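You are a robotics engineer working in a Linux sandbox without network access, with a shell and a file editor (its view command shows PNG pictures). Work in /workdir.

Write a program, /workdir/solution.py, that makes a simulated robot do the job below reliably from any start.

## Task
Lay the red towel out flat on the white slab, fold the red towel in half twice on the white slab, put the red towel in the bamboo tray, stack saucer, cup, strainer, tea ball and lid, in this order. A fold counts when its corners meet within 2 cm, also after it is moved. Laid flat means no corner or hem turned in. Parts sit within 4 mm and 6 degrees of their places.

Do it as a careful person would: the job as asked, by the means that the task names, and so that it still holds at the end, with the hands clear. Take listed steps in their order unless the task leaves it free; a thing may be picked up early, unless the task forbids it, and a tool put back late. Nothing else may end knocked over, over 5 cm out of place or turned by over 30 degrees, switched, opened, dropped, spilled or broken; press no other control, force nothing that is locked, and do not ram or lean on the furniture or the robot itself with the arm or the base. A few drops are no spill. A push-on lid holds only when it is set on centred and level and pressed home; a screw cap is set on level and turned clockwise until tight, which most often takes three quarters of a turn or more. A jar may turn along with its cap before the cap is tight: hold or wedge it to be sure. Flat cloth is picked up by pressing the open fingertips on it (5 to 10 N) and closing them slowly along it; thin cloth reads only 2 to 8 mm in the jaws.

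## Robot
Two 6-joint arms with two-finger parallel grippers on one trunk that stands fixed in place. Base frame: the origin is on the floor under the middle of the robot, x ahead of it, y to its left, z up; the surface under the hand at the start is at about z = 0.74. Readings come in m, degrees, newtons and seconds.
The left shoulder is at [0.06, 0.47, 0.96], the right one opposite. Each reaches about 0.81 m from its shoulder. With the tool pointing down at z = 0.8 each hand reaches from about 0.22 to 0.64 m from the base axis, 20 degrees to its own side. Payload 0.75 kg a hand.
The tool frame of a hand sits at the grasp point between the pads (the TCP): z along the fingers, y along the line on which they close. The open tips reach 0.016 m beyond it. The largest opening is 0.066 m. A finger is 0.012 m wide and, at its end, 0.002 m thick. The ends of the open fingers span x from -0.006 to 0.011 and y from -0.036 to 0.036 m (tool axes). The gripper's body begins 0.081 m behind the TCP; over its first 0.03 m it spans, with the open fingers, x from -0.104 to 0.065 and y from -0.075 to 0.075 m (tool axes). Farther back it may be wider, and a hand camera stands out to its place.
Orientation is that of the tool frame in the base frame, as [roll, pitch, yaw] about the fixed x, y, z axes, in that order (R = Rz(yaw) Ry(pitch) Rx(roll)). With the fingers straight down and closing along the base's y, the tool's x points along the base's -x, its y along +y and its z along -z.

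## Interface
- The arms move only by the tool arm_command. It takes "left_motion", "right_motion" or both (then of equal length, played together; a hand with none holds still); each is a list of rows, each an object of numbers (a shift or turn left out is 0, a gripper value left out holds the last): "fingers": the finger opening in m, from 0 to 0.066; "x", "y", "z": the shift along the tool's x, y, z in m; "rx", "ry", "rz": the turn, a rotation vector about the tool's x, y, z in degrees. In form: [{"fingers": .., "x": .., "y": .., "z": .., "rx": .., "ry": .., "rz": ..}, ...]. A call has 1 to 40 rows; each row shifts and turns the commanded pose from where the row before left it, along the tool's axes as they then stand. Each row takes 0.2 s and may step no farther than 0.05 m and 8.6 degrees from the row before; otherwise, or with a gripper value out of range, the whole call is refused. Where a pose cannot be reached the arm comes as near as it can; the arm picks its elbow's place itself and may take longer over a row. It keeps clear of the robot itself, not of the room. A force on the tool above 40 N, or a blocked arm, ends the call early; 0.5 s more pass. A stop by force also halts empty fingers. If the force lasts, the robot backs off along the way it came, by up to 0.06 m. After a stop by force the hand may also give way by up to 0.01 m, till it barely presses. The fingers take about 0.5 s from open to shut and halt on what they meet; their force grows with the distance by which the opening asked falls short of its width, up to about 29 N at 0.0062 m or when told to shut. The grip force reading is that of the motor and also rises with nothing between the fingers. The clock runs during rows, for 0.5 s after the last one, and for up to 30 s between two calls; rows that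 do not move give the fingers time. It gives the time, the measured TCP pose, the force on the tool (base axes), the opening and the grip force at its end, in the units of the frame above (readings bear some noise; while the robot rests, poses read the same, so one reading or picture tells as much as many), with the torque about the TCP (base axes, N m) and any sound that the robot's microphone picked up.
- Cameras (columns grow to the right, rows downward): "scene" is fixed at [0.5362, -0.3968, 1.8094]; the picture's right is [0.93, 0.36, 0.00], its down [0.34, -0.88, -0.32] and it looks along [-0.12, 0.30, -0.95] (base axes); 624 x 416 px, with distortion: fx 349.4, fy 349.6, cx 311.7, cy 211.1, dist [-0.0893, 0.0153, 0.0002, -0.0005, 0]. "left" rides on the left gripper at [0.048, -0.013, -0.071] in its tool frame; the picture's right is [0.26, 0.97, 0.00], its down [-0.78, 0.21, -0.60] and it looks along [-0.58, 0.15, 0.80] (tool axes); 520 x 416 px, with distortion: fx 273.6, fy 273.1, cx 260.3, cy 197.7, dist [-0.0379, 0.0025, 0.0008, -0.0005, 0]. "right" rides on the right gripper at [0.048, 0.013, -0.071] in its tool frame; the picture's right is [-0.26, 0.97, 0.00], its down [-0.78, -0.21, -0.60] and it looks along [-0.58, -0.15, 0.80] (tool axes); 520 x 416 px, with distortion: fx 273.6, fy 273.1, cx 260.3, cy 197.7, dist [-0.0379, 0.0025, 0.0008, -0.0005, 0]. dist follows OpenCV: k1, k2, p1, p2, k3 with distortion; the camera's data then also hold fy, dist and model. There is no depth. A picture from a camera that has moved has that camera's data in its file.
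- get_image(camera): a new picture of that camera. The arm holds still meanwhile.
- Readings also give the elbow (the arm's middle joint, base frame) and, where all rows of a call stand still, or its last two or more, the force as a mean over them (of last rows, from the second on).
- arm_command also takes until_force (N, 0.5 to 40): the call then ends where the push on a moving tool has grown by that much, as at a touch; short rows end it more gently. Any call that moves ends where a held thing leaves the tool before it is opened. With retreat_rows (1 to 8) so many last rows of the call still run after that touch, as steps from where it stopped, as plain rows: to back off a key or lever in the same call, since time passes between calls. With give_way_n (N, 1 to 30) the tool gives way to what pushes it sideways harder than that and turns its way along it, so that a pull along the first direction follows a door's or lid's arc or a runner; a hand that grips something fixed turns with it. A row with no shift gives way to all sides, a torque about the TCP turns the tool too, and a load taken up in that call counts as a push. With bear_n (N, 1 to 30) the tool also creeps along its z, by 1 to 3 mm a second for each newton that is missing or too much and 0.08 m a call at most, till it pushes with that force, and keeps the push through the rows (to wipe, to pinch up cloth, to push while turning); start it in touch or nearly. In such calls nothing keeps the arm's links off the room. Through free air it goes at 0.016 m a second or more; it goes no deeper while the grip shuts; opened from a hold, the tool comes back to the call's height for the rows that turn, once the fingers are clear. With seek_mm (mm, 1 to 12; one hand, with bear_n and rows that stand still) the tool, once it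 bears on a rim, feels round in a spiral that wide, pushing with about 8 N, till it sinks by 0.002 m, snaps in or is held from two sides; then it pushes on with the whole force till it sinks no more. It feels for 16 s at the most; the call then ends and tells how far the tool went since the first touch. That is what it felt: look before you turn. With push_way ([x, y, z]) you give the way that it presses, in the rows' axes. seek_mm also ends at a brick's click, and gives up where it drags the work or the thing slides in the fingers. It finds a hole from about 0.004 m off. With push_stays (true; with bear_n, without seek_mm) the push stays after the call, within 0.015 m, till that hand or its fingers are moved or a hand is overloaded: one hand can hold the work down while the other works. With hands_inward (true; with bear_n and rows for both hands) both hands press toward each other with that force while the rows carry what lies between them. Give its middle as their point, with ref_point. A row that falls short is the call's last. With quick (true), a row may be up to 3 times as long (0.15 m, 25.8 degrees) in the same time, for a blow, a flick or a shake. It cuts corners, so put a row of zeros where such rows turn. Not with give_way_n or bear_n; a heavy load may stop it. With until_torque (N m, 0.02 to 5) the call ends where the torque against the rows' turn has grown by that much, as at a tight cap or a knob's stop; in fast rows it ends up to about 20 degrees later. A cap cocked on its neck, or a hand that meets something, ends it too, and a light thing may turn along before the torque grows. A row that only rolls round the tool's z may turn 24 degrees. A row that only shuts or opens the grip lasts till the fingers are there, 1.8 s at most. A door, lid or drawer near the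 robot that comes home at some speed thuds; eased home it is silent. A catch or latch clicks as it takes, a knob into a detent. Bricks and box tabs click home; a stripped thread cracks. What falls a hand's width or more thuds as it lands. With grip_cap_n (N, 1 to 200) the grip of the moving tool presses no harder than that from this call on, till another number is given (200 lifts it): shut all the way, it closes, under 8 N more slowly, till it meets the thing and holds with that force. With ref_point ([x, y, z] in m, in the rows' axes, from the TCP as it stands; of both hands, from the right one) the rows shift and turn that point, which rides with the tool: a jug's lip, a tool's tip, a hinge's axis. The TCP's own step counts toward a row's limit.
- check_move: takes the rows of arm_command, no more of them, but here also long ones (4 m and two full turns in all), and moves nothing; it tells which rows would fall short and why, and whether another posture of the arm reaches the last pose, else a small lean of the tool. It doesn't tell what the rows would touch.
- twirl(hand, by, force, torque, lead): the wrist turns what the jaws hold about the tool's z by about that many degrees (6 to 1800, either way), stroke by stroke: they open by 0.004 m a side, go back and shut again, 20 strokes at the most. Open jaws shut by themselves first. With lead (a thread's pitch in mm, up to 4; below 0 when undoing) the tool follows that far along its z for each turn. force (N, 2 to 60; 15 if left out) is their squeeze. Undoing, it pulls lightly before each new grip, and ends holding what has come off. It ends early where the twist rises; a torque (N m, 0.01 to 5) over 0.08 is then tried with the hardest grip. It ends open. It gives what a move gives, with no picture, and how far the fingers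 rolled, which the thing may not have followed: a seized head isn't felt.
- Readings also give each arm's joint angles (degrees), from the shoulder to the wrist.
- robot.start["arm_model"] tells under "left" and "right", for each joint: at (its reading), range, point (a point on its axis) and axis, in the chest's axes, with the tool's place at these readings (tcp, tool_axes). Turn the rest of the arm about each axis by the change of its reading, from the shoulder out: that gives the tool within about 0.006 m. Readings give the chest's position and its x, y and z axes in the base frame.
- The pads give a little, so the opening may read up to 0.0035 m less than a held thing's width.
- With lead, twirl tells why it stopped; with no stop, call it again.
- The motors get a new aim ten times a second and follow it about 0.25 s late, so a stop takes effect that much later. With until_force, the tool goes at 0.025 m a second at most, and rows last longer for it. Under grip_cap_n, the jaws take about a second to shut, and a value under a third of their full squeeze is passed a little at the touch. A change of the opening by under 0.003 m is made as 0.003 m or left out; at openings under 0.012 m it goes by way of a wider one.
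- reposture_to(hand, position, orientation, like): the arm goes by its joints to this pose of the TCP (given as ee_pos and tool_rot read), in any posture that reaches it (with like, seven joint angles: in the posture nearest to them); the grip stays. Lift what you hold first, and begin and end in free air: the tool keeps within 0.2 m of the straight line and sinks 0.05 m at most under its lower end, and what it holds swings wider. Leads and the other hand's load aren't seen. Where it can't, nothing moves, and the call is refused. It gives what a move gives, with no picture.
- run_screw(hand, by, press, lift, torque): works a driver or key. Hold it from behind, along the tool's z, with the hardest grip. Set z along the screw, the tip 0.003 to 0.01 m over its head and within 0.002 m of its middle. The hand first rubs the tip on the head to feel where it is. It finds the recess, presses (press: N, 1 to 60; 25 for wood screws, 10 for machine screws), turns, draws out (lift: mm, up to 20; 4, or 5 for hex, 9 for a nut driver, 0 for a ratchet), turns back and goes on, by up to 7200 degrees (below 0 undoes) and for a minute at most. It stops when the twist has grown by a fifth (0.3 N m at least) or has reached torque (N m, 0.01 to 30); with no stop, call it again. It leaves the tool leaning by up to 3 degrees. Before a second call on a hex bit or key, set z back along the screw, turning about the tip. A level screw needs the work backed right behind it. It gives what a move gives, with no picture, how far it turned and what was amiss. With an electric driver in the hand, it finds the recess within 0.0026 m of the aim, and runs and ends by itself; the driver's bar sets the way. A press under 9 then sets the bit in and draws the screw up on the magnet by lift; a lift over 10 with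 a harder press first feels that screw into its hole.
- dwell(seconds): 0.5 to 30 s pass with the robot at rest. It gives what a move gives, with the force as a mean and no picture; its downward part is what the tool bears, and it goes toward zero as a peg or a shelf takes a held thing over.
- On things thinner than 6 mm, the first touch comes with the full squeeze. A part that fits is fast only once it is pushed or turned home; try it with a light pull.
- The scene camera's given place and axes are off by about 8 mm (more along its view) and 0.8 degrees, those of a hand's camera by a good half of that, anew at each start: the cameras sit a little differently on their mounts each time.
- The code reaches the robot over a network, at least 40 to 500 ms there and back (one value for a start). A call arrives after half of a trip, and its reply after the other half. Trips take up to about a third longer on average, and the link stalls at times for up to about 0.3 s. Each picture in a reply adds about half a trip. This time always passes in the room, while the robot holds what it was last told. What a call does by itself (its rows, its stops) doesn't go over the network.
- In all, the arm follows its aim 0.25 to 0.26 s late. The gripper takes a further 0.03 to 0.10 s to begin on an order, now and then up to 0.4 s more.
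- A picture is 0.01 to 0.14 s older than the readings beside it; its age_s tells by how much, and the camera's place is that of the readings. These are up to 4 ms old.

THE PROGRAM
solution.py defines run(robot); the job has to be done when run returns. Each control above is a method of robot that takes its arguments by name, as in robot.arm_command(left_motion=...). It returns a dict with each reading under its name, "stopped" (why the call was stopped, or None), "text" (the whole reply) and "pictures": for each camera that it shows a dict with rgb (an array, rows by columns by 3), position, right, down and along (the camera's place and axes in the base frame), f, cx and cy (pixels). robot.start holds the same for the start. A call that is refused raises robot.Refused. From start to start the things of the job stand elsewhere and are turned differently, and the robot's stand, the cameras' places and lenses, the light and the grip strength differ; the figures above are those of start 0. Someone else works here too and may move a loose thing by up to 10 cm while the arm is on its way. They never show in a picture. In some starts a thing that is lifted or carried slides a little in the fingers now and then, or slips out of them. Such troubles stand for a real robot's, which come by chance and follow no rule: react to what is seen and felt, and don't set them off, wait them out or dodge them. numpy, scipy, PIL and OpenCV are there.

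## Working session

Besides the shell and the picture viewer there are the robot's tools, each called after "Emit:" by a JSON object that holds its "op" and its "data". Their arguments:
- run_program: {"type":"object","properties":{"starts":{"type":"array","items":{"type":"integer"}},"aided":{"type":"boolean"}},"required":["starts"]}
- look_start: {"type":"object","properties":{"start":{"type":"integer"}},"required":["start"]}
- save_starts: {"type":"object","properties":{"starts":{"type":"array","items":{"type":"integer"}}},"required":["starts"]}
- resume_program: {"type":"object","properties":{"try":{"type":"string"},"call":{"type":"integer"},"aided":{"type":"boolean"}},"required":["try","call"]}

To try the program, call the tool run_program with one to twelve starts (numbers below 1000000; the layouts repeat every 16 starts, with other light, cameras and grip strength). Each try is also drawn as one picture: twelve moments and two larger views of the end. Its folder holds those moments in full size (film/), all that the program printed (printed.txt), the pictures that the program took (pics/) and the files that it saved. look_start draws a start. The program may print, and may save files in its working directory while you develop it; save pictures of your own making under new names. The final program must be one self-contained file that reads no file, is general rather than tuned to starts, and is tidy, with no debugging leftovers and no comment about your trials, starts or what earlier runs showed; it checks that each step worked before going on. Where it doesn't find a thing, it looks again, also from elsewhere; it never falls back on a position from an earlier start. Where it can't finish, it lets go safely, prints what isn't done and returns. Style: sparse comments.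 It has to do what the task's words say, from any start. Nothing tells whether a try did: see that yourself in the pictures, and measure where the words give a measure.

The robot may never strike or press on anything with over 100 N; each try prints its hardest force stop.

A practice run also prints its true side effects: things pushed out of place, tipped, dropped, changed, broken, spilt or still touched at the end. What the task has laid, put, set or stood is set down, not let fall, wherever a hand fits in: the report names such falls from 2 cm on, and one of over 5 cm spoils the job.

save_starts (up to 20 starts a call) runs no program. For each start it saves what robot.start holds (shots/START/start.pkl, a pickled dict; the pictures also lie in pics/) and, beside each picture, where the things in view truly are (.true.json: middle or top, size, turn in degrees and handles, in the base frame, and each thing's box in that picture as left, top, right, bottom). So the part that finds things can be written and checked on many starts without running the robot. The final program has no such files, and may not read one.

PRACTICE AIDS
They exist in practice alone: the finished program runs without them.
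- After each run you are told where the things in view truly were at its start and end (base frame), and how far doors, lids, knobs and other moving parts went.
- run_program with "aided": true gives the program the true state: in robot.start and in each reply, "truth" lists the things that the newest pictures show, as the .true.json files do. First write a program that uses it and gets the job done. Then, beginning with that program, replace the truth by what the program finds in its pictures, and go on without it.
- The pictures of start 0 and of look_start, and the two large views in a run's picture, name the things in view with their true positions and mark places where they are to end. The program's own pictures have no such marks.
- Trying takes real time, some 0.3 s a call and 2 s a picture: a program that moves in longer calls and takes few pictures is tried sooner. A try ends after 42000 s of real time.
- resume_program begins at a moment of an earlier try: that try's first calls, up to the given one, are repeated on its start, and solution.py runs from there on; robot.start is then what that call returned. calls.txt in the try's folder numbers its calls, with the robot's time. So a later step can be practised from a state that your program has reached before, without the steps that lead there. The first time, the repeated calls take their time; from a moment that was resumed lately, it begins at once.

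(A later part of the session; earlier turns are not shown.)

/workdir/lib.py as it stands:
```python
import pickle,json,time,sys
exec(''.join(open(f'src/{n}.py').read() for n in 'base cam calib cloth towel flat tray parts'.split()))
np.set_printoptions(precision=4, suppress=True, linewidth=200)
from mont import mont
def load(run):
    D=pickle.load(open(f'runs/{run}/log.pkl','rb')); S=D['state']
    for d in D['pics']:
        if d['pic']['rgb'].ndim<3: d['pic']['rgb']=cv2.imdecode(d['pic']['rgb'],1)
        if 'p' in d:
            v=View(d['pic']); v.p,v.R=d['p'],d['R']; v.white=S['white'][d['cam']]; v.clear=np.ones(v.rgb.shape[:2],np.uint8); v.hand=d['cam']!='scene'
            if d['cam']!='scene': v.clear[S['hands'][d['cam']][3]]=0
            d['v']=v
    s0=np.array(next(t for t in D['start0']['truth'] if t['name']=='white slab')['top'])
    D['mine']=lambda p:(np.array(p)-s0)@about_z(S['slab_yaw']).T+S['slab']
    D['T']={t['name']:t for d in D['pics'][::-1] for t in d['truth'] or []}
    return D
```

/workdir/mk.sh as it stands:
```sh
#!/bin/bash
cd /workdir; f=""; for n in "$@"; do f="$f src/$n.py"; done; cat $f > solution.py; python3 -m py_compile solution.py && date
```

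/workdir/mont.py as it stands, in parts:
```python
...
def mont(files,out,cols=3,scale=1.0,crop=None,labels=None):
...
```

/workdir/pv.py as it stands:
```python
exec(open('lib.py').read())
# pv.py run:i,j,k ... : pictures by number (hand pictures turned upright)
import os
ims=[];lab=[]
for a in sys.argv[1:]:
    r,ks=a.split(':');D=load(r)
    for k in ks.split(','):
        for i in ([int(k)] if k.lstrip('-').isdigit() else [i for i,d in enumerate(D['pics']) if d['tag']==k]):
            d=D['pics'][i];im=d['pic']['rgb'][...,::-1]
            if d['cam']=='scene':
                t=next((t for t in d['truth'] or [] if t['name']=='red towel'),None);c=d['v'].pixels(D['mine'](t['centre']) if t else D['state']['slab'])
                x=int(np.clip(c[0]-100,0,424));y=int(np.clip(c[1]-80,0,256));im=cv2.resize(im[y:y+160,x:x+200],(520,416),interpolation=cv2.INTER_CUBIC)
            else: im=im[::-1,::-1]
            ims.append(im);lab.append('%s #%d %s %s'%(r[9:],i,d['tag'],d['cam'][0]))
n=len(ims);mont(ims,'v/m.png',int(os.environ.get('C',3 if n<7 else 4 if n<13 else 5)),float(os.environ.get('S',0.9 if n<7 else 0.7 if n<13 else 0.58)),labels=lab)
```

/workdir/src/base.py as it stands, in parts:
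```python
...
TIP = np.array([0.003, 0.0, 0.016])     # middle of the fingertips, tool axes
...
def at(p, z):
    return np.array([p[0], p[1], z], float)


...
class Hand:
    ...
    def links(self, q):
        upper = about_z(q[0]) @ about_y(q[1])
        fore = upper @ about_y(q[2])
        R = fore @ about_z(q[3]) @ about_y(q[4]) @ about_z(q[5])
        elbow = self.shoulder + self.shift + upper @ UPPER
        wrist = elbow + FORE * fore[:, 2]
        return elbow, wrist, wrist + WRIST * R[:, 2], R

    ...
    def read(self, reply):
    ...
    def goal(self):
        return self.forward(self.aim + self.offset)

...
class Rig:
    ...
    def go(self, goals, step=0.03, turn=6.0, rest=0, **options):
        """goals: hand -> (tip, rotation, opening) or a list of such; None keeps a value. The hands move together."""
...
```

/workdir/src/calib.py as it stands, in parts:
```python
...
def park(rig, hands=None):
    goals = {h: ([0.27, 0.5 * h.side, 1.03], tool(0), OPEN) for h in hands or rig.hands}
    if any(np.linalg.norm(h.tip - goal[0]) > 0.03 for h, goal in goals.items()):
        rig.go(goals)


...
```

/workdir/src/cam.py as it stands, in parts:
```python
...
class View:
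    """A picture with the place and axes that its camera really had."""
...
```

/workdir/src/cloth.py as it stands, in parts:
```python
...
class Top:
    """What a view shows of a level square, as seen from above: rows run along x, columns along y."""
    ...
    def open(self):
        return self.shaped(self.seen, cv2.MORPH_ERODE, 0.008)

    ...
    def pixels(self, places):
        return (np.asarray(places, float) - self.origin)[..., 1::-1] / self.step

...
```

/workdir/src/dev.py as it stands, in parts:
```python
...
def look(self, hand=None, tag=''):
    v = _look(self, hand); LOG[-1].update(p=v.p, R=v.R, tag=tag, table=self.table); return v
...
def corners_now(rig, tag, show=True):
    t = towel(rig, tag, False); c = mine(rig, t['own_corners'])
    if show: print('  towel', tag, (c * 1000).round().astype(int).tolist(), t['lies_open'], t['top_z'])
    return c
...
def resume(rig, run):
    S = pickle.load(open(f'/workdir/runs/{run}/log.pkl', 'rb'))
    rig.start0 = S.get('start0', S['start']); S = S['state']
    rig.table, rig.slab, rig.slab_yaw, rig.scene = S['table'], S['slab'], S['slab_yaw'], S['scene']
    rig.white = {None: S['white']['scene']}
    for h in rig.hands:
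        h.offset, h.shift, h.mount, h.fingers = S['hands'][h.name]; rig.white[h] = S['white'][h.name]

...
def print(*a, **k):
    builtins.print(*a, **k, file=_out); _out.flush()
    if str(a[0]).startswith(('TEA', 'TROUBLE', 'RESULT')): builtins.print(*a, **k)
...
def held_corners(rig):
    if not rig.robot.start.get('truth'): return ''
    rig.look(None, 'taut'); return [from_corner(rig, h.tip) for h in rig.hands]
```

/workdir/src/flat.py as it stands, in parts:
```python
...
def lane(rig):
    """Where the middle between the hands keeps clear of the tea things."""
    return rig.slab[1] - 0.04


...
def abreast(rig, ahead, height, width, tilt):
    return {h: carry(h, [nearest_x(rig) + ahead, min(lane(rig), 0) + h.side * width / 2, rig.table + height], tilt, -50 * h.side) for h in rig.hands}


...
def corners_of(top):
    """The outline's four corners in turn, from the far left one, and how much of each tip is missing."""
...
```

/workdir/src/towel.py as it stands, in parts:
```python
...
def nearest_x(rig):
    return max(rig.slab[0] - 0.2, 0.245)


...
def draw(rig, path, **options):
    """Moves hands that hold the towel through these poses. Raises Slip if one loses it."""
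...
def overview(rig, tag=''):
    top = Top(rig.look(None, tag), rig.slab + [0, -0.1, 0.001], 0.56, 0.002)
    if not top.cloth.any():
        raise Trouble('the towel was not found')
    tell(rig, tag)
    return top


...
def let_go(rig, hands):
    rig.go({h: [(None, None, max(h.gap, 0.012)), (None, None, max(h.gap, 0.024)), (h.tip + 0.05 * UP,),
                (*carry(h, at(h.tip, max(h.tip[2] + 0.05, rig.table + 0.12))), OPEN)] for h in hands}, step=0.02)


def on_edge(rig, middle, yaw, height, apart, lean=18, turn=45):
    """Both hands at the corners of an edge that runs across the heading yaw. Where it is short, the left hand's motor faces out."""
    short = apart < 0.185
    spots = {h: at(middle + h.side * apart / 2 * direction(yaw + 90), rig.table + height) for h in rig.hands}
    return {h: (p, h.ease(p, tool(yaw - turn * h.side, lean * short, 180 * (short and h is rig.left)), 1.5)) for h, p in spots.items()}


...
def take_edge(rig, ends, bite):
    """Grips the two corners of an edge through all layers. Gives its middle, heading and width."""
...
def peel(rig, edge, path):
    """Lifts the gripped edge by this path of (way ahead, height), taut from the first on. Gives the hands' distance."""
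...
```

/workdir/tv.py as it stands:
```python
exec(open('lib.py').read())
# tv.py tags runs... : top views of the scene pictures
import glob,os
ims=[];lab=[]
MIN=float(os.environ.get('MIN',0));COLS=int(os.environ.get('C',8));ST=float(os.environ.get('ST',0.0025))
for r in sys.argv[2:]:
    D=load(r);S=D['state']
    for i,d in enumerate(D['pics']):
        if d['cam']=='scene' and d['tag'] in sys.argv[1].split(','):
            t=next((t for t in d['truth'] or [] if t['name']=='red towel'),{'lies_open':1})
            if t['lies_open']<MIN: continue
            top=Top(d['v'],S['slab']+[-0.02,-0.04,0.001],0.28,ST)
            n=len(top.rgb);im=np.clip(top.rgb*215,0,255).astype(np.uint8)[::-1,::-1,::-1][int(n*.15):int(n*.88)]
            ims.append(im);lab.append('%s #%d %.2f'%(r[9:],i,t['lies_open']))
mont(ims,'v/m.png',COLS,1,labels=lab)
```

```bash
cd /workdir; for s in 0 2 6 8 7; do echo == $s; grep -E "candidate|  end |taut|SLIP|!!|\[state|\[tail" runs/077_start$s/mine.txt | sed -E 's/array//g; s/\[\[.*\]\] open/open/' | cut -c1-110 | head -22; done; MIN=0.4 C=7 ST=0.0025 python3 tv.py state $(cd runs; ls -d 077_start*)
```

```text
== 0
  [state t=53] open 0.25 top 0.803
   candidate [ 0.4915 -0.0141] flaw 0.49 [0.1 0.4 0.3 0.3 0.5] T c2 18
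   end [0.4291 0.04  ] T c0 0 [(0.41, ([0.3, 0.1, 0. , 0.1, 0.4]))]
  taut 0.450 ['T c0 19', 'T c2 21']
   end [ 0.4482 -0.0152] T c3 1 [(0.58, ([0.6, 0.5, 0. , 0.3, 0.3]))]
  taut 0.316 ['T c3 18', 'T c2 18']
  [state t=156] open 0.68 top 0.773
  [state t=205] open 0.85 top 0.774
  [state t=253] open 0.84 top 0.763
   candidate [0.5024 0.1368] flaw 0.32 [0.3 0.2 0.1 0.1 0.3] T c3 18
   end [0.2821 0.0329] T c1 63 [(0.38, ([0. , 0.2, 0. , 0.1, 0.4]))]
  taut 0.371 ['T c3 20', 'T c1 75']
   SLIP [(0.0045, ([0.2744, 0.1202, 0.7583])), (0.0006, ([ 0.2698, -0.2403,  0.757 ]))]
   end [0.2751 0.0249] T c1 62 [(1.22, ([0.3, 0.3, 0.1, 1.3, 0.7]))]
  taut 0.386 ['T c3 20', 'T c1 25']
   end [0.2771 0.0179] T c1 61 [(1.27, ([0. , 0.2, 0.1, 1.4, 0.6]))]
  taut 0.387 ['T c3 20', 'T c1 32']
   end [0.4392 0.0788] T c0 5 [(0.35, ([0.3, 0.3, 0.1, 0.2, 0.3]))]
  taut 0.351 ['T c0 17', 'T c1 35']
  [state t=459] open 0.46 top 0.775
== 2
  [state t=46] open 0.23 top 0.807
   candidate [0.5781 0.0449] flaw 0.45 [0.  0.2 0.  0.5 0.4] T c2 4
   candidate [0.6333 0.08  ] flaw 2.52 [2.7 0.2 0.  2.1 0.7] T c2 64
   candidate [0.5136 0.1344] flaw 1.21 [0.2 1.  0.3 0.6 1.2] T c1 36
   candidate [0.6313 0.0771] flaw 2.75 [3.  0.3 0.  2.2 0.6] T c2 61
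   candidate [0.5933 0.2774] flaw 2.94 [1.7 1.4 0.  3.1 1.3] T c0 19
   end [0.5231 0.1327] T c1 30 [(1.23, ([0.1, 1.1, 0.2, 0.5, 1.3]))]
  [tail t=88] open 0.18 top 0.814
   end [0.4811 0.0877] T c2 55 []
== 6
  [state t=62] open 0.19 top 0.815
   candidate [ 0.5537 -0.037 ] flaw 1.05 [0.7 1.1 0.2 0.1 1. ] T c2 14
   candidate [0.6056 0.1762] flaw 1.56 [1.7 0.5 0.2 0.  0.9] T c0 8
   candidate [0.5471 0.189 ] flaw 2.04 [0.5 1.2 0.5 2.1 0.8] T c0 65
   candidate [0.4912 0.0424] flaw 2.29 [0.8 0.8 0.2 2.5 0.8] T c1 42
   end [0.4882 0.0514] T c1 36 [(2.31, ([1.1, 0.8, 0.1, 2.5, 0.8]))]
  [tail t=103] open 0.19 top 0.807
   end [0.4972 0.0634] T c0 2 [(1.52, ([1.5, 0.9, 0.6, 0.6, 0.6]))]
== 8
  [state t=54] open 0.19 top 0.807
   candidate [0.5351 0.0986] flaw 1.61 [0.2 0.8 0.1 1.7 1.1] T c1 58
   candidate [ 0.6164 -0.0376] flaw 2.30 [2.4 0.2 0.1 2.  1.1] T c2 65
   candidate [0.6847 0.1002] flaw 2.57 [2.6 0.5 0.4 2.6 1. ] T c3 35
   candidate [ 0.5573 -0.0681] flaw 0.54 [0.3 0.2 0.1 0.1 0.6] T c2 2
   candidate [0.5245 0.0156] flaw 1.52 [1.5 0.9 0.  1.1 1.2] T c1 27
   end [0.5199 0.0046] T c1 39 [(1.66, ([1.7, 1.3, 0.1, 0.5, 1.1]))]
  [tail t=108] open 0.18 top 0.811
   end [0.4529 0.0436] T c0 29 [(1.27, ([0.7, 0.5, 0.1, 1.3, 0.5]))]
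   end [ 0.4999 -0.0784] T c2 2 []
== 7
  [state t=54] open 0.25 top 0.82
   candidate [0.6076 0.2169] flaw 0.67 [0.3 0.2 0.  0.3 0.7] T c0 2
   end [ 0.2992 -0.011 ] T c2 1 [(1.01, ([0.9, 1. , 0.4, 0.6, 0.3]))]
  taut 0.430 ['T c0 21', 'T c2 30']
   end [0.4032 0.1128] T c3 18 [(0.9, ([0.8, 0.9, 0.4, 0.5, 0.4]))]
  taut 0.344 ['T c3 24', 'T c2 30']
  [state t=164] open 0.74 top 0.779
   candidate [ 0.5141 -0.1652] flaw 0.48 [0.5 0.1 0.  0.4 0.4] T c2 59
   end [ 0.3852 -0.077 ] T c3 20 [(0.62, ([0.5, 0.6, 0.5, 0.4, 0.5]))]
  taut 0.347 ['T c3 22', 'T c2 51']
   end [ 0.3622 -0.09  ] T c0 54 []
  taut 0.319 ['T c3 28', 'T c2 59']
   end [ 0.3262 -0.2172] T c1 1 []
  taut 0.396 ['T c3 44', 'T c2 13']
  [state t=318] open 0.34 top 0.774
   candidate [ 0.4595 -0.1594] flaw 0.60 [0.6 0.2 0.  0.5 0.5] T c1 89
   end [ 0.4202 -0.063 ] T c3 14 [(0.82, ([0.8, 0.5, 0.2, 0.8, 0.7]))]
  taut 0.347 ['T c3 5', 'T c1 60']
   end [ 0.4002 -0.058 ] T c3 12 [(0.96, ([0.9, 0.5, 0.7, 0.6, 0.8]))]
  taut 0.335 ['T c3 17', 'T c1 60']
   end [0.4832 0.1328] T c0 0 [(0.26, ([0.1, 0.2, 0.2, 0.1, 0.3]))]
  taut 0.390 ['T c0 15', 'T c2 90']
```

View /workdir/v/m.png

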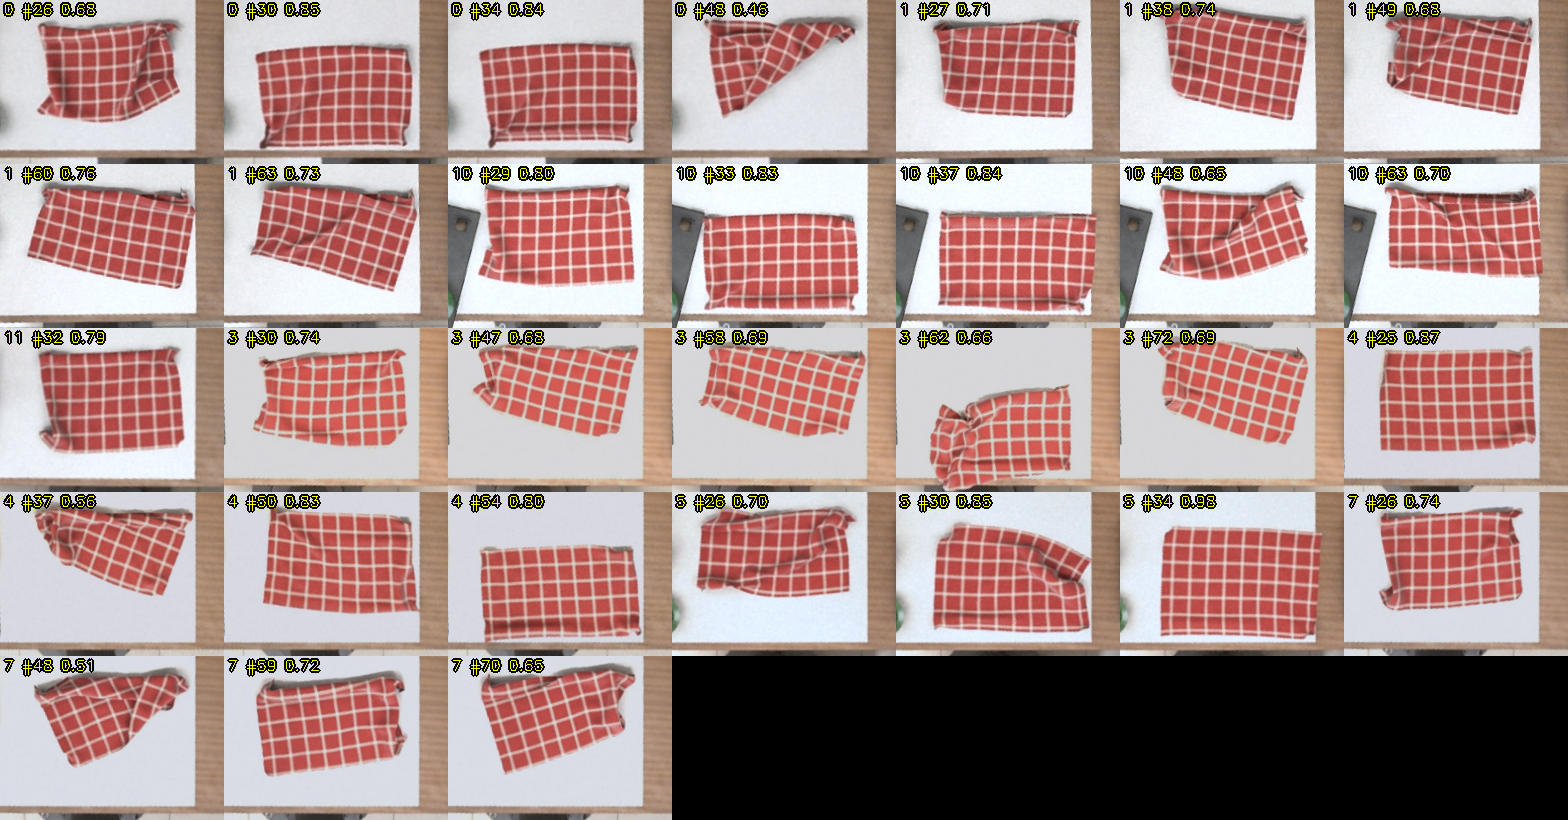

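```bash
cd /workdir && for s in 0 5 10; do echo == $s; grep -E "^  area|corner (left|right)|peel|towel down|\[state" runs/077_start$s/mine.txt | cut -c1-130 | sed -n 3,18p; done; grep -B1 -A3 "corner right" runs/077_start{0,5,10}/mine.txt | grep pinch | cut -c1-140; cat > zz.py <<'EOF'
exec(open('lib.py').read())
# zz.py run:i,j ... : big top views centred on the towel
import os
ims=[];lab=[]
for a in sys.argv[1:]:
    r,ks=a.split(':');D=load(r)
    for k in ks.split(','):
        for i in ([int(k)] if k.lstrip('-').isdigit() else [i for i,d in enumerate(D['pics']) if d['tag']==k and d['cam']=='scene']):
            d=D['pics'][i];t=next(t for t in d['truth'] if t['name']=='red towel')
            top=Top(d['v'],at(D['mine'](t['centre']),D['state']['table']+0.001),float(os.environ.get('H',0.23)),float(os.environ.get('ST',0.0011)))
            im=np.ascontiguousarray(np.clip(top.rgb*225,0,255).astype(np.uint8)[...,::-1])
            for c in D['mine'](t['own_corners']): cv2.circle(im,tuple(int(v) for v in top.pixels(c)),3,(0,255,0),1)
            n=len(im);cut=float(os.environ.get('CUT',0.13));ims.append(im[::-1,::-1][int(n*cut):int(n*(1-cut))]);lab.append('%s #%d %s %.2f'%(r[:3]+r[9:].join('s '),i,d['tag'],t['lies_open']))
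mont(ims,'v/m.png',int(os.environ.get('C',3)),1,labels=lab)
EOF
python3 zz.py 077_start0:26,30,34 077_start10:29,33,37 077_start5:26,30,34
```

```text
== 0
  [state t=156] [[353, 128, 3], [400, -231, 1], [555, -227, 1], [572, 120, 1]] open 0.68 top 0.773
  area 0.712 ears [2.9 3.2 6.3 5. ] sides [0.346 0.225 0.366 0.174]
    corner left [350. 125.] yaw -18 legs 22
    corner right [ 400. -233.] yaw 26 legs 30
   peel width 0.362 apart 0.335
  towel down [[271, 122, 782], [275, -231, 758], [492, -225, 743], [478, 135, 742]] 0.81 0.781
  [state t=205] [[265, 115, 34], [269, -239, 1], [490, -225, 2], [477, 135, 1]] open 0.85 top 0.774
  area 0.894 ears [4.5 0.1 0.1 6.3] sides [0.386 0.234 0.362 0.244]
    corner left [263. 119.] yaw -1 legs 25
    corner right [ 269. -231.] yaw 1 legs 43
   peel width 0.350 apart 0.334
  towel down [[266, 119, 772], [279, -227, 754], [496, -225, 742], [484, 136, 742]] 0.79 0.773
  [state t=253] [[262, 105, 23], [275, -243, 1], [496, -225, 1], [484, 136, 1]] open 0.84 top 0.763
  area 0.875 ears [4.5 0.5 1.7 5.6] sides [0.385 0.231 0.35  0.242]
  [state t=459] [[583, 134, 1], [521, -207, 6], [510, -92, 16], [333, 90, 7]] open 0.46 top 0.775
== 5
  [state t=175] [[422, 142, 15], [428, -223, 10], [602, -246, 5], [606, 103, 1]] open 0.7 top 0.77
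  area 0.732 ears [ 9.2  2.2  5.1 16.4] sides [0.34  0.213 0.387 0.202]
    corner left [433. 152.] yaw 3 legs 33
    corner right [ 427. -227.] yaw 7 legs 41
   peel width 0.379 apart 0.364
  towel down [[335, 118, 756], [341, -228, 773], [506, -272, 743], [565, 77, 741]] 0.82 0.787
  [state t=214] [[329, 123, 5], [336, -258, 22], [506, -272, 4], [565, 77, 1]] open 0.85 top 0.785
  area 0.876 ears [10.4  3.8  8.5  1.1] sides [0.362 0.262 0.393 0.179]
    corner left [336. 128.] yaw -4 legs 31
    corner right [ 327. -263.] yaw 2 legs 38
   peel width 0.391 apart 0.375
  towel down [[330, 121, 754], [335, -238, 769], [573, -287, 744], [574, 90, 741]] 0.92 0.769
  [state t=269] [[314, 117, 2], [321, -254, 25], [574, -287, 5], [573, 90, 1]] open 0.98 top 0.765
  area 1.011 ears [13.5  1.9 14.   1.8] sides [0.398 0.271 0.386 0.266]
  [state t=456] [[403, 92, 4], [383, 37, 37], [362, -14, 1], [353, 169, 4]] open 0.22 top 0.798
== 10
  [state t=195] [[583, -232, 8], [558, 110, 1], [369, 138, 1], [334, -248, 1]] open 0.8 top 0.769
  area 0.825 ears [3.  0.  3.6 4. ] sides [0.357 0.218 0.391 0.236]
    corner left [354. 142.] yaw -20 legs 31
    corner right [ 334. -250.] yaw 4 legs 44
   peel width 0.393 apart 0.355
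  towel down [[498, -235, 745], [503, 129, 747], [277, 117, 756], [276, -239, 756]] 0.78 0.774
  [state t=238] [[498, -235, 4], [501, 132, 4], [281, 132, 1], [271, -242, 1]] open 0.83 top 0.762
  area 0.853 ears [ 1.9  0.   0.  11.6] sides [0.382 0.226 0.366 0.23 ]
    corner left [266. 133.] yaw 4 legs 27
    corner right [ 268. -233.] yaw 2 legs 33
   peel width 0.366 apart 0.350
  towel down [[501, -285, 752], [513, 102, 750], [292, 100, 753], [279, -254, 744]] 0.79 0.77
  [state t=276] [[500, -284, 13], [513, 100, 9], [296, 105, 1], [281, -252, 1]] open 0.84 top 0.764
  area 0.866 ears [1.2 1.4 3.8 2.3] sides [0.39  0.233 0.362 0.244]
  [state t=415] [[543, -233, 4], [551, 103, 1], [394, 104, 1], [418, -254, 1]] open 0.65 top 0.775
  area 0.669 ears [ 3.9  3.  13.4  4.1] sides [0.328 0.207 0.383 0.175]
runs/077_start0/mine.txt-  pinch left [0.3647 0.114 ] tilt 0 down [ 0.1 -1.5  0.8] shut [ 1.3 -7.3  1.8] gap 0.0022 t 179.2
runs/077_start0/mine.txt-  pinch right [ 0.4118 -0.218 ] tilt 0 down [0.8 0.5 0.4] shut [-1.4  4.3 -0.1] gap 0.0021 t 179.2
runs/077_start0/mine.txt-  pinch left [0.2766 0.1055] tilt 0 down [ 0.  -0.8 -0.7] shut [ 5.4  3.9 -0.6] gap 0.0022 t 225.8
runs/077_start0/mine.txt-  pinch right [ 0.2824 -0.2174] tilt 0 down [-1.2 -1.3 -1.1] shut [-2.1 -0.4 -1.6] gap 0.0032 t 225.8
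runs/077_start5/mine.txt-  pinch left [0.4459 0.1384] tilt 0 down [ 1.9 -0.4 -0.1] shut [ 3.  -1.1  0.1] gap 0.0014 t 193.2
runs/077_start5/mine.txt-  pinch right [ 0.4402 -0.2136] tilt 0 down [1.4 2.3 1.2] shut [2.3 6.6 1.8] gap 0.002 t 193.2
runs/077_start5/mine.txt-  pinch left [0.3488 0.1143] tilt 0 down [-0.7 -0.  -0.1] shut [-4.9 -2.4 -1.3] gap 0.0014 t 237.1
runs/077_start5/mine.txt-  pinch right [ 0.341  -0.2499] tilt 0 down [1.7 0.6 1.6] shut [-0.2  5.5  1.1] gap 0.0024 t 237.1
runs/077_start10/mine.txt-  pinch left [0.3663 0.128 ] tilt 0 down [0.2 1.6 1. ] shut [-7.  -9.3  1.6] gap 0.0024 t 212.8
runs/077_start10/mine.txt-  pinch right [ 0.348  -0.2377] tilt 0 down [4.1 2.2 0.9] shut [ 1.7 11.   2.3] gap 0.0027 t 212.8
runs/077_start10/mine.txt-  pinch left [0.2799 0.1194] tilt 0 down [ 2.6 -3.9 -0.4] shut [ 2.7 -3.3 -0.5] gap 0.0017 t 255.0
runs/077_start10/mine.txt-  pinch right [ 0.281  -0.2195] tilt 0 down [0.7 0.4 1.4] shut [ 3.9 -0.4  2.1] gap 0.0112 t 255.0
```

View /workdir/v/m.png

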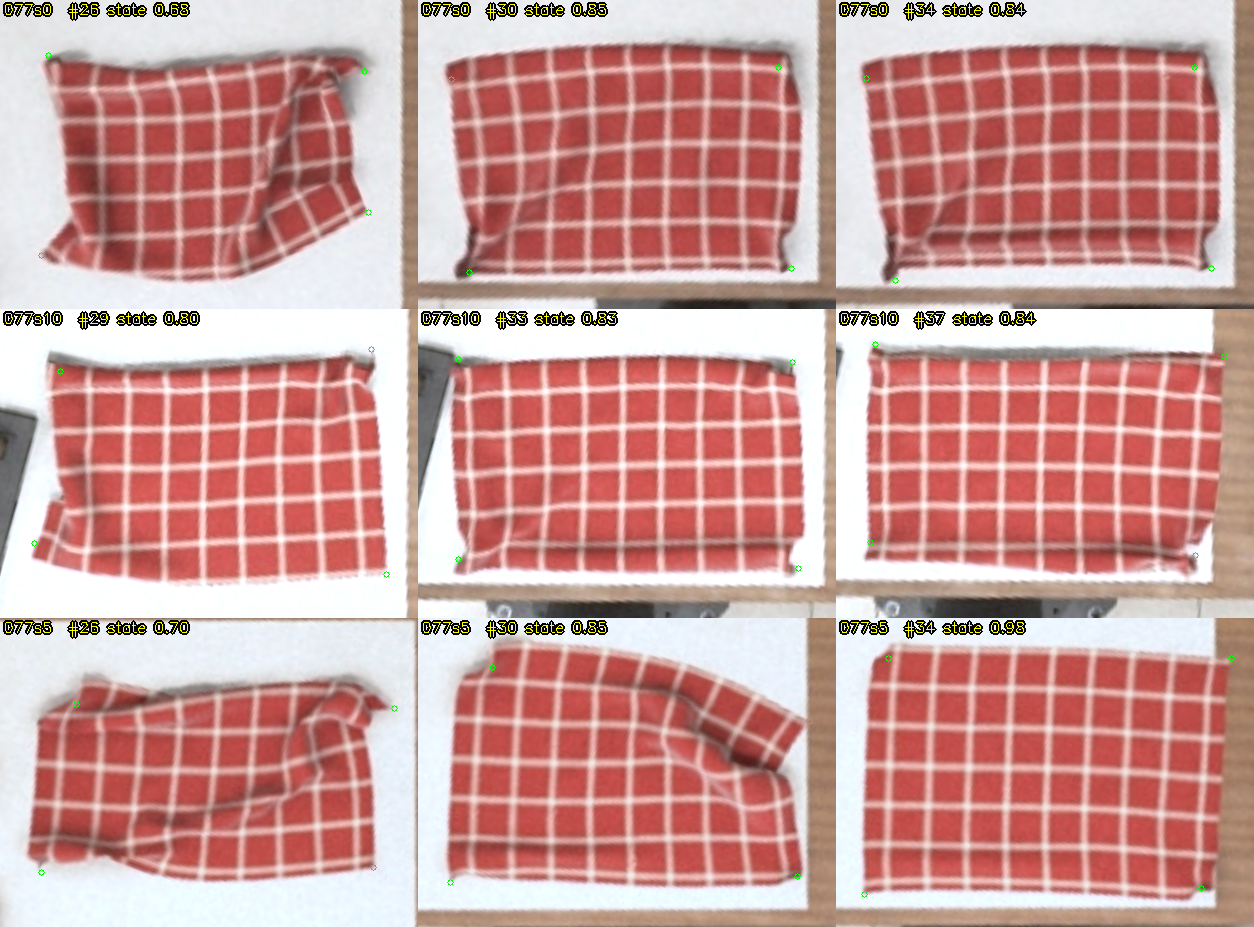

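```bash
cd /workdir && grep -nE " 25[0-9]\.[0-9]" runs/077_start0/calls.txt | cut -c1-120; cat > src/e42.py <<'EOF'

def shake(rig, hands, v, times, per=1):
    rows = {}
    for h in hands:
        d = h.links(h.order)[3].T @ np.array(v, float)
        rows[h.name + '_motion'] = [dict(zip('xyz', map(float, s * d / per))) for s in [0.5] + [-1, 1] * times + [-0.5] for _ in range(per)] + [{}] * 4
    t = rig.last['clock']
    rig.last = rig.robot.arm_command(**{k: [r or {'x': 0.0} for r in v] for k, v in rows.items()}, quick=True)
    for h in rig.hands: h.read(rig.last)
    print('shake', v, times, per, rig.last['stopped'], round(rig.last['clock'] - t, 1), [h.gap for h in hands])

def job(rig):
    L, R = rig.hands
    resume(rig, '077_start0')
    points, ears = corners_of(overview(rig, 'state'))
    apart = peel(rig, take_edge(rig, points[1:3], 0.019), [(0.1, 0.17), (0.2, 0.27)])
    m = np.array([0.45, -0.06, 0])
    draw(rig, [on_edge(rig, m, 0, 0.31, apart)], free=False); corners_now(rig, 'hang')
    rig.last = rig.robot.dwell(seconds=4); corners_now(rig, 'hang')
    for v, n, per in (([0.03, 0, 0], 4, 1), ([0.06, 0, 0], 4, 1), ([0.1, 0, 0], 3, 2), ([0.12, 0, 0], 4, 1), ([0, 0, 0.08], 4, 1)):
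        shake(rig, rig.hands, v, n, per); corners_now(rig, 'hang')
    near = np.array([nearest_x(rig) + 0.03, lane(rig), 0])
    draw(rig, [on_edge(rig, near + [ahead, 0, 0], 0, height, apart) for ahead, height in
               ((0.31, 0.3), (0.31, 0.275), (0.21, 0.23), (0.13, 0.17), (0.04, 0.06), (0, 0.012))], step=0.015, free=False)
    let_go(rig, rig.hands); park(rig); overview(rig, 'state')
EOF
./mk.sh base cam calib cloth dev towel flat tray e42
```

```text
125:125 253.0 s arm_command
126:126 253.1 s get_image
127:127 257.2 s arm_command
128:128 257.4 s get_image
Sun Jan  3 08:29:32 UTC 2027
```

Emit:
{"op": "resume_program", "data": {"try": "077_start0", "call": 125, "aided": true}}

```text
start 0: the program ran to its end; ended at 314 s after 33 calls; force stops 0; side effects: towel tray was pushed out of place; picture: runs/078_start0/film.png
truly, at the start (base frame, m): red towel middle [0.526, 0.111, 0.76], its own corners [[0.582, 0.207, 0.742], [0.473, 0.121, 0.741], [0.503, -0.007, 0.741], [0.597, 0.148, 0.744]], 25% lying open; white slab top [0.448, -0.02, 0.74], turned -90.0 degrees; towel tray top [0.464, -0.36, 0.746], turned -104.0 degrees; green saucer middle [0.318, 0.258, 0.757], turned -25.0 degrees; green tea cup middle [0.421, 0.372, 0.783], turned -90.0 degrees; tea strainer middle [0.634, 0.316, 0.761], turned 72.0 degrees; pressed tea ball middle [0.535, 0.277, 0.762], turned -91.0 degrees; green cup lid middle [0.309, 0.372, 0.766], turned 86.0 degrees; tea board middle [0.423, 0.325, 0.747], turned -90.0 degrees
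truly, at the end (base frame, m): red towel middle [0.379, -0.062, 0.743], its own corners [[0.249, 0.107, 0.764], [0.248, -0.248, 0.748], [0.463, -0.228, 0.75], [0.468, 0.133, 0.741]], 84% lying open; white slab top [0.448, -0.02, 0.74], turned -90.0 degrees; towel tray top [0.428, -0.445, 0.746], turned -90.0 degrees; green saucer middle [0.318, 0.258, 0.757], turned -25.0 degrees; green tea cup middle [0.421, 0.372, 0.783], turned -90.0 degrees; tea strainer middle [0.634, 0.316, 0.761], turned 72.0 degrees; pressed tea ball middle [0.535, 0.277, 0.762], turned -91.0 degrees; green cup lid middle [0.309, 0.372, 0.766], turned 86.0 degrees; bamboo tray middle [0.428, -0.445, 0.751], turned -90.0 degrees; tea board middle [0.423, 0.325, 0.747], turned -90.0 degrees
```

```bash
cd /workdir && cut -c1-150 runs/078_start0/mine.txt | grep -vE "pinch|corner"; python3 pv.py 078_start0:hang,state
```

```text
  [state t=253] [[262, 105, 23], [275, -243, 1], [496, -225, 1], [484, 136, 1]] open 0.84 top 0.763
   peel width 0.347 apart 0.331
  towel hang [[428, 117, 1063], [439, -235, 1072], [435, -236, 852], [440, 122, 852]] 0.15 1.071
  towel hang [[428, 117, 1063], [439, -235, 1072], [446, -235, 850], [450, 122, 850]] 0.17 1.071
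shake [0.03, 0, 0] 4 1 None 1.8 [0.0022, 0.0027]
  towel hang [[440, 119, 1080], [448, -234, 1083], [468, -229, 860], [470, 124, 869]] 0.19 1.085
shake [0.06, 0, 0] 4 1 None 1.1 [0.0022, 0.0027]
  towel hang [[440, 119, 1078], [480, -232, 1083], [507, -230, 855], [454, 121, 867]] 0.18 1.082
shake [0.1, 0, 0] 3 2 None 1.1 [0.0022, 0.0027]
  towel hang [[442, 120, 1078], [506, -230, 1084], [519, -225, 854], [458, 123, 867]] 0.17 1.083
shake [0.12, 0, 0] 4 1 None 1.0 [0.0022, 0.0027]
  towel hang [[442, 119, 1077], [506, -229, 1078], [496, -222, 851], [460, 132, 867]] 0.14 1.081
shake [0, 0, 0.08] 4 1 None 1.2 [0.0022, 0.0027]
  towel hang [[442, 119, 1077], [506, -229, 1078], [501, -223, 850], [455, 129, 867]] 0.14 1.081
!! call not played 295.2 None ['right hand out of reach, approached as far as the arm can: row 1 (row 1: the arm is stretched; short by 0.012 m and 0.
  [state t=314] [[254, 108, 24], [253, -247, 8], [468, -227, 10], [473, 134, 1]] open 0.84 top 0.764
```

View /workdir/v/m.png

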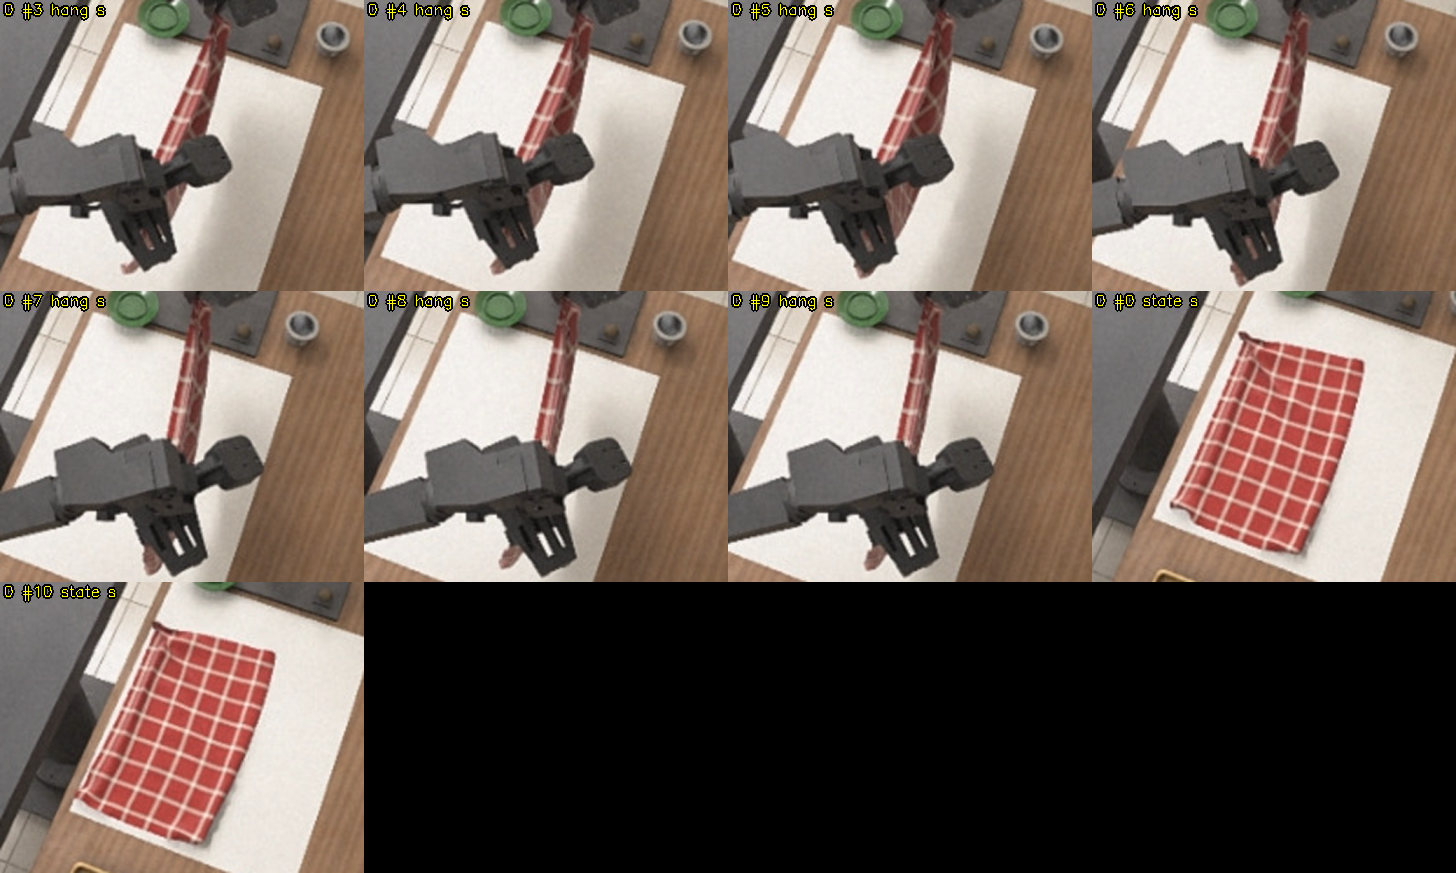

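```bash
cd /workdir && python3 - <<'EOF'
s=open('src/e42.py').read()
s=s.replace("""    draw(rig, [on_edge(rig, m, 0, 0.31, apart)], free=False); corners_now(rig, 'hang')
    rig.last = rig.robot.dwell(seconds=4); corners_now(rig, 'hang')
""","""    draw(rig, [abreast(rig, 0.14, 0.3, apart, 30)], free=False); corners_now(rig, 'hang')
""").replace("[h.gap for h in hands])","[h.gap for h in hands], [l[:200] for l in rig.last['text'].split('\\n') if 'short' in l])")
open('src/e42.py','w').write(s)
EOF
./mk.sh base cam calib cloth dev towel flat tray e42
```

```text
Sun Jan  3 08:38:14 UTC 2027
```

Emit:
{"op": "resume_program", "data": {"try": "077_start0", "call": 125, "aided": true}}

```text
start 0: the program ran to its end; ended at 322 s after 31 calls; force stops 0; side effects: towel tray was pushed out of place; picture: runs/079_start0/film.png
truly, at the start (base frame, m): red towel middle [0.526, 0.111, 0.76], its own corners [[0.582, 0.207, 0.742], [0.473, 0.121, 0.741], [0.503, -0.007, 0.741], [0.597, 0.148, 0.744]], 25% lying open; white slab top [0.448, -0.02, 0.74], turned -90.0 degrees; towel tray top [0.464, -0.36, 0.746], turned -104.0 degrees; green saucer middle [0.318, 0.258, 0.757], turned -25.0 degrees; green tea cup middle [0.421, 0.372, 0.783], turned -90.0 degrees; tea strainer middle [0.634, 0.316, 0.761], turned 72.0 degrees; pressed tea ball middle [0.535, 0.277, 0.762], turned -91.0 degrees; green cup lid middle [0.309, 0.372, 0.766], turned 86.0 degrees; tea board middle [0.423, 0.325, 0.747], turned -90.0 degrees
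truly, at the end (base frame, m): red towel middle [0.376, -0.069, 0.744], its own corners [[0.258, 0.12, 0.757], [0.235, -0.24, 0.754], [0.456, -0.238, 0.742], [0.471, 0.121, 0.741]], 83% lying open; white slab top [0.448, -0.02, 0.74], turned -90.0 degrees; towel tray top [0.428, -0.445, 0.746], turned -90.0 degrees; green saucer middle [0.318, 0.258, 0.757], turned -25.0 degrees; green tea cup middle [0.421, 0.372, 0.783], turned -90.0 degrees; tea strainer middle [0.634, 0.316, 0.761], turned 72.0 degrees; pressed tea ball middle [0.535, 0.277, 0.762], turned -91.0 degrees; green cup lid middle [0.309, 0.372, 0.766], turned 86.0 degrees; bamboo tray middle [0.428, -0.445, 0.751], turned -90.0 degrees; tea board middle [0.423, 0.325, 0.747], turned -90.0 degrees
```

```bash
cd /workdir; cut -c1-250 runs/079_start0/mine.txt | grep -vE "pinch|corner"
```

```text
  [state t=253] [[262, 105, 23], [275, -243, 1], [496, -225, 1], [484, 136, 1]] open 0.84 top 0.763
   peel width 0.348 apart 0.329
  towel hang [[367, 123, 1039], [373, -241, 1059], [388, -228, 841], [378, 139, 871]] 0.12 1.071
shake [0.03, 0, 0] 4 1 None 3.7 [0.0022, 0.0022] []
  towel hang [[367, 123, 1039], [375, -242, 1061], [400, -229, 840], [391, 137, 869]] 0.14 1.071
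shake [0.06, 0, 0] 4 1 None 3.7 [0.0022, 0.0022] []
  towel hang [[368, 122, 1037], [373, -243, 1056], [406, -231, 835], [391, 137, 860]] 0.15 1.065
shake [0.1, 0, 0] 3 2 None 4.8 [0.0022, 0.0022] []
  towel hang [[366, 122, 1039], [378, -244, 1059], [381, -223, 839], [360, 125, 866]] 0.13 1.068
shake [0.12, 0, 0] 4 1 None 3.7 [0.0022, 0.0022] []
  towel hang [[370, 125, 1040], [371, -238, 1060], [403, -232, 834], [430, 136, 858]] 0.19 1.069
shake [0, 0, 0.08] 4 1 None 3.6 [0.0022, 0.0022] []
  towel hang [[368, 127, 1045], [373, -241, 1059], [397, -230, 834], [401, 140, 864]] 0.13 1.075
  [state t=322] [[263, 121, 17], [240, -239, 14], [461, -237, 2], [476, 122, 1]] open 0.83 top 0.764
```

```bash
cd /workdir
cat > src/e43.py <<'EOF'

def job(rig):
    L, R = rig.hands
    resume(rig, '019_start9')
    for bite in (0.006, 0.009, 0.012, 0.015):
        print('BITE', bite)
        c = corners_now(rig, 'before'); near = c[np.argsort(c[:, 0])[:2]]; near = near[np.argsort(-near[:, 1])]
        try: middle, yaw, width = take_edge(rig, near, bite)
        except Slip: pass
        corners_now(rig, 'shut')
        for h in rig.hands: rig.look(h, 'shut')
        rig.go({h: (h.goal[0] + [0.01, 0, 0.04],) for h in rig.hands}, step=0.01, free=False)
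        print(held_corners(rig), L.gap, R.gap)
        for h in rig.hands: rig.look(h, 'up')
        rig.go({h: (h.goal[0] - [0.012, 0, 0.032],) for h in rig.hands}, step=0.01, free=False)
        let_go(rig, rig.hands)
    park(rig); overview(rig, 'state')
EOF
./mk.sh base cam calib cloth dev towel flat tray e43; cat z.py
```

```text
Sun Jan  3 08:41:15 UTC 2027
import pickle,cv2,numpy as np,sys
from mont import mont
# z.py tags runs : scene pictures zoomed round the towel, hand pictures whole
ims=[];lab=[]
for s in sys.argv[2:]:
    D=pickle.load(open(f'runs/{s}/log.pkl','rb'))
    for k,d in enumerate(D['pics']):
        if any(d['tag'].startswith(t) for t in sys.argv[1].split(',')):
            im=d['pic']['rgb'];im=(cv2.imdecode(im,1) if im.ndim<3 else im)[...,::-1]
            if d['cam']=='scene':
                t=next((t for t in d['truth'] or [] if t['name']=='red towel'),None)
                b=t['box'] if t and 'box' in t else None
                if b is None:
                    f=im.astype(float);m=(f[...,2]>1.7*f[...,1])&(f[...,2]>90)&(f[...,1]<1.25*f[...,0]);ys,xs=np.nonzero(m);c=(np.median(xs),np.median(ys)) if len(xs) else (312,208)
                else: c=((b[0]+b[2])/2,(b[1]+b[3])/2)
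                x=int(np.clip(c[0]-100,0,424));y=int(np.clip(c[1]-80,0,256))
                im=cv2.resize(im[y:y+160,x:x+200],(520,416),interpolation=cv2.INTER_CUBIC)
            ims.append(im);lab.append(f"{s[:3]}.{s[9:]} #{k} {d['tag']} {d['cam'][0]}")
n=len(ims);mont(ims,'v/m.png',3 if n<7 else 4 if n<13 else 5,0.9 if n<7 else 0.7 if n<13 else 0.58,labels=lab)
```

Emit:
{"op": "resume_program", "data": {"try": "019_start9", "call": 131, "aided": true}}

```text
refused: try: one of 077_start2, 077_start8, 077_start11, 077_start5, 077_start4, 077_start0, 077_start10, 077_start1, 077_start3, 077_start7, 078_start0, 079_start0
```

```bash
cd /workdir; cut -c1-150 runs/080_start9/mine.txt; cat > zh.py <<'EOF'
exec(open('lib.py').read())
# zh.py tags runs : hand pictures cropped round the fingertips
import os
ims=[];lab=[]
W=int(os.environ.get('W',110))
for r in sys.argv[2:]:
    D=load(r)
    for i,d in enumerate(D['pics']):
        if d['cam']!='scene' and d['tag'] in sys.argv[1].split(','):
            m=D['state']['hands'][d['cam']][2];v=View(d['pic']);v.p,v.R=m;c=v.pixels(TIP).astype(int)
            im=cv2.copyMakeBorder(d['pic']['rgb'][...,::-1],200,200,200,200,0)[c[1]+200-int(W*.8):c[1]+200+int(W*.8),c[0]+200-W:c[0]+200+W]
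            ims.append(cv2.resize(im[::-1,::-1],(250,200),interpolation=cv2.INTER_CUBIC));lab.append('%s #%d %s %s'%(r[:3]+r[9:].join('s '),i,d['tag'],d['cam'][0]))
mont(ims,'v/m.png',int(os.environ.get('C',6)),1,labels=lab)
EOF
python3 zh.py corner,shut,up 080_start9
```

```text
cut: runs/080_start9/mine.txt: No such file or directory
Traceback (most recent call last):
  File "/workdir/zh.py", line 7, in <module>
    D=load(r)
  File "<string>", line 6, in load
FileNotFoundError: [Errno 2] No such file or directory: 'runs/080_start9/log.pkl'
```

View /workdir/v/m.png

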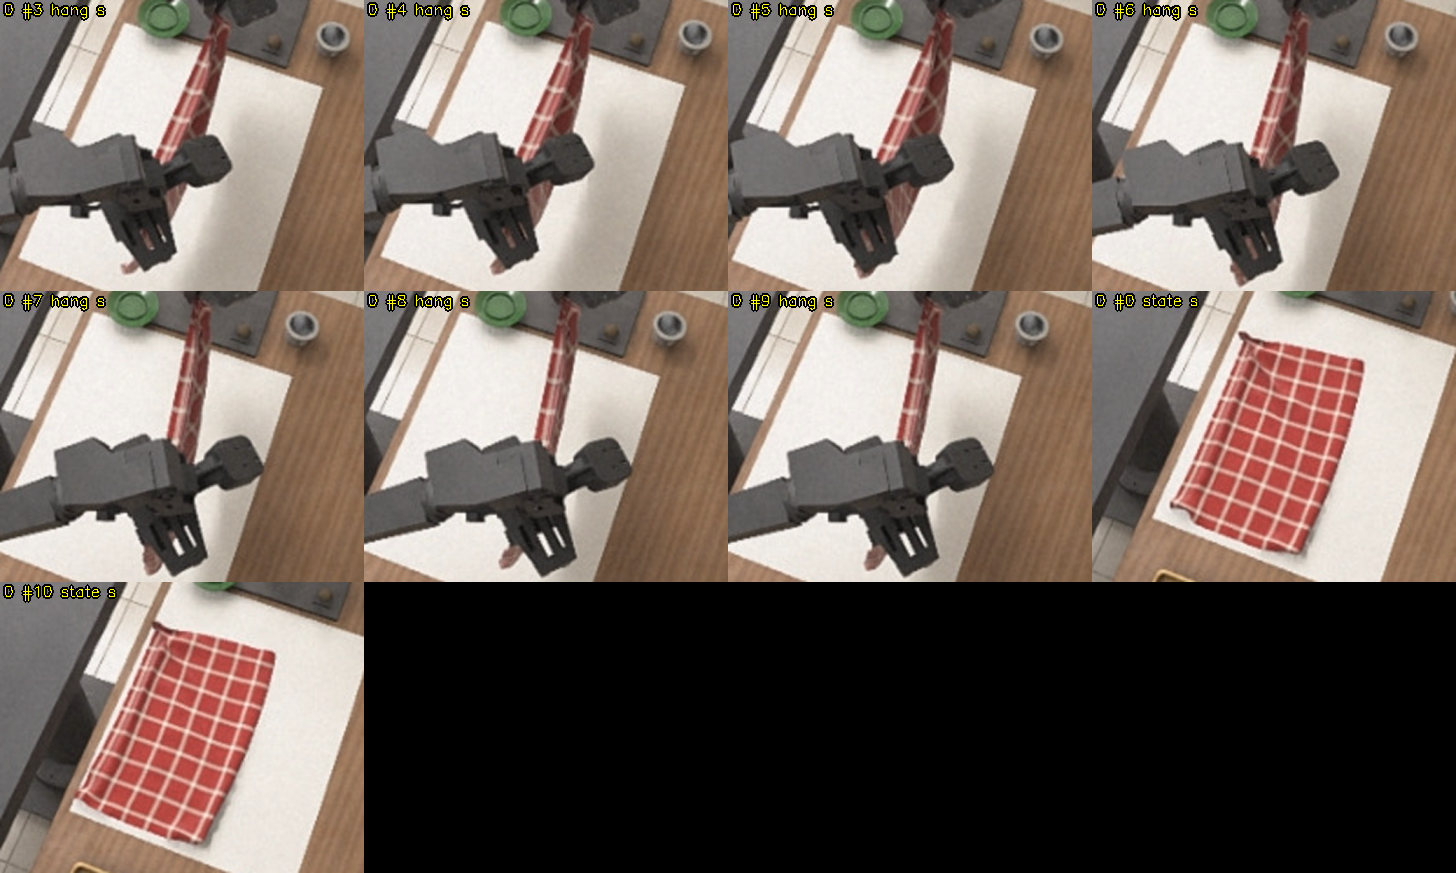

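```bash
cd /workdir; grep -E " 26[89]\.[0-9]" runs/077_start5/calls.txt; grep -E " 23[78]\.[0-9]" runs/077_start10/calls.txt;  sed -i "s/019_start9/077_start5/" src/e43.py; ./mk.sh base cam calib cloth dev towel flat tray e43
```

```text
124 269.4 s arm_command
125 269.8 s get_image
122 238.1 s arm_command
123 238.2 s get_image
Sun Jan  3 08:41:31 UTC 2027
```

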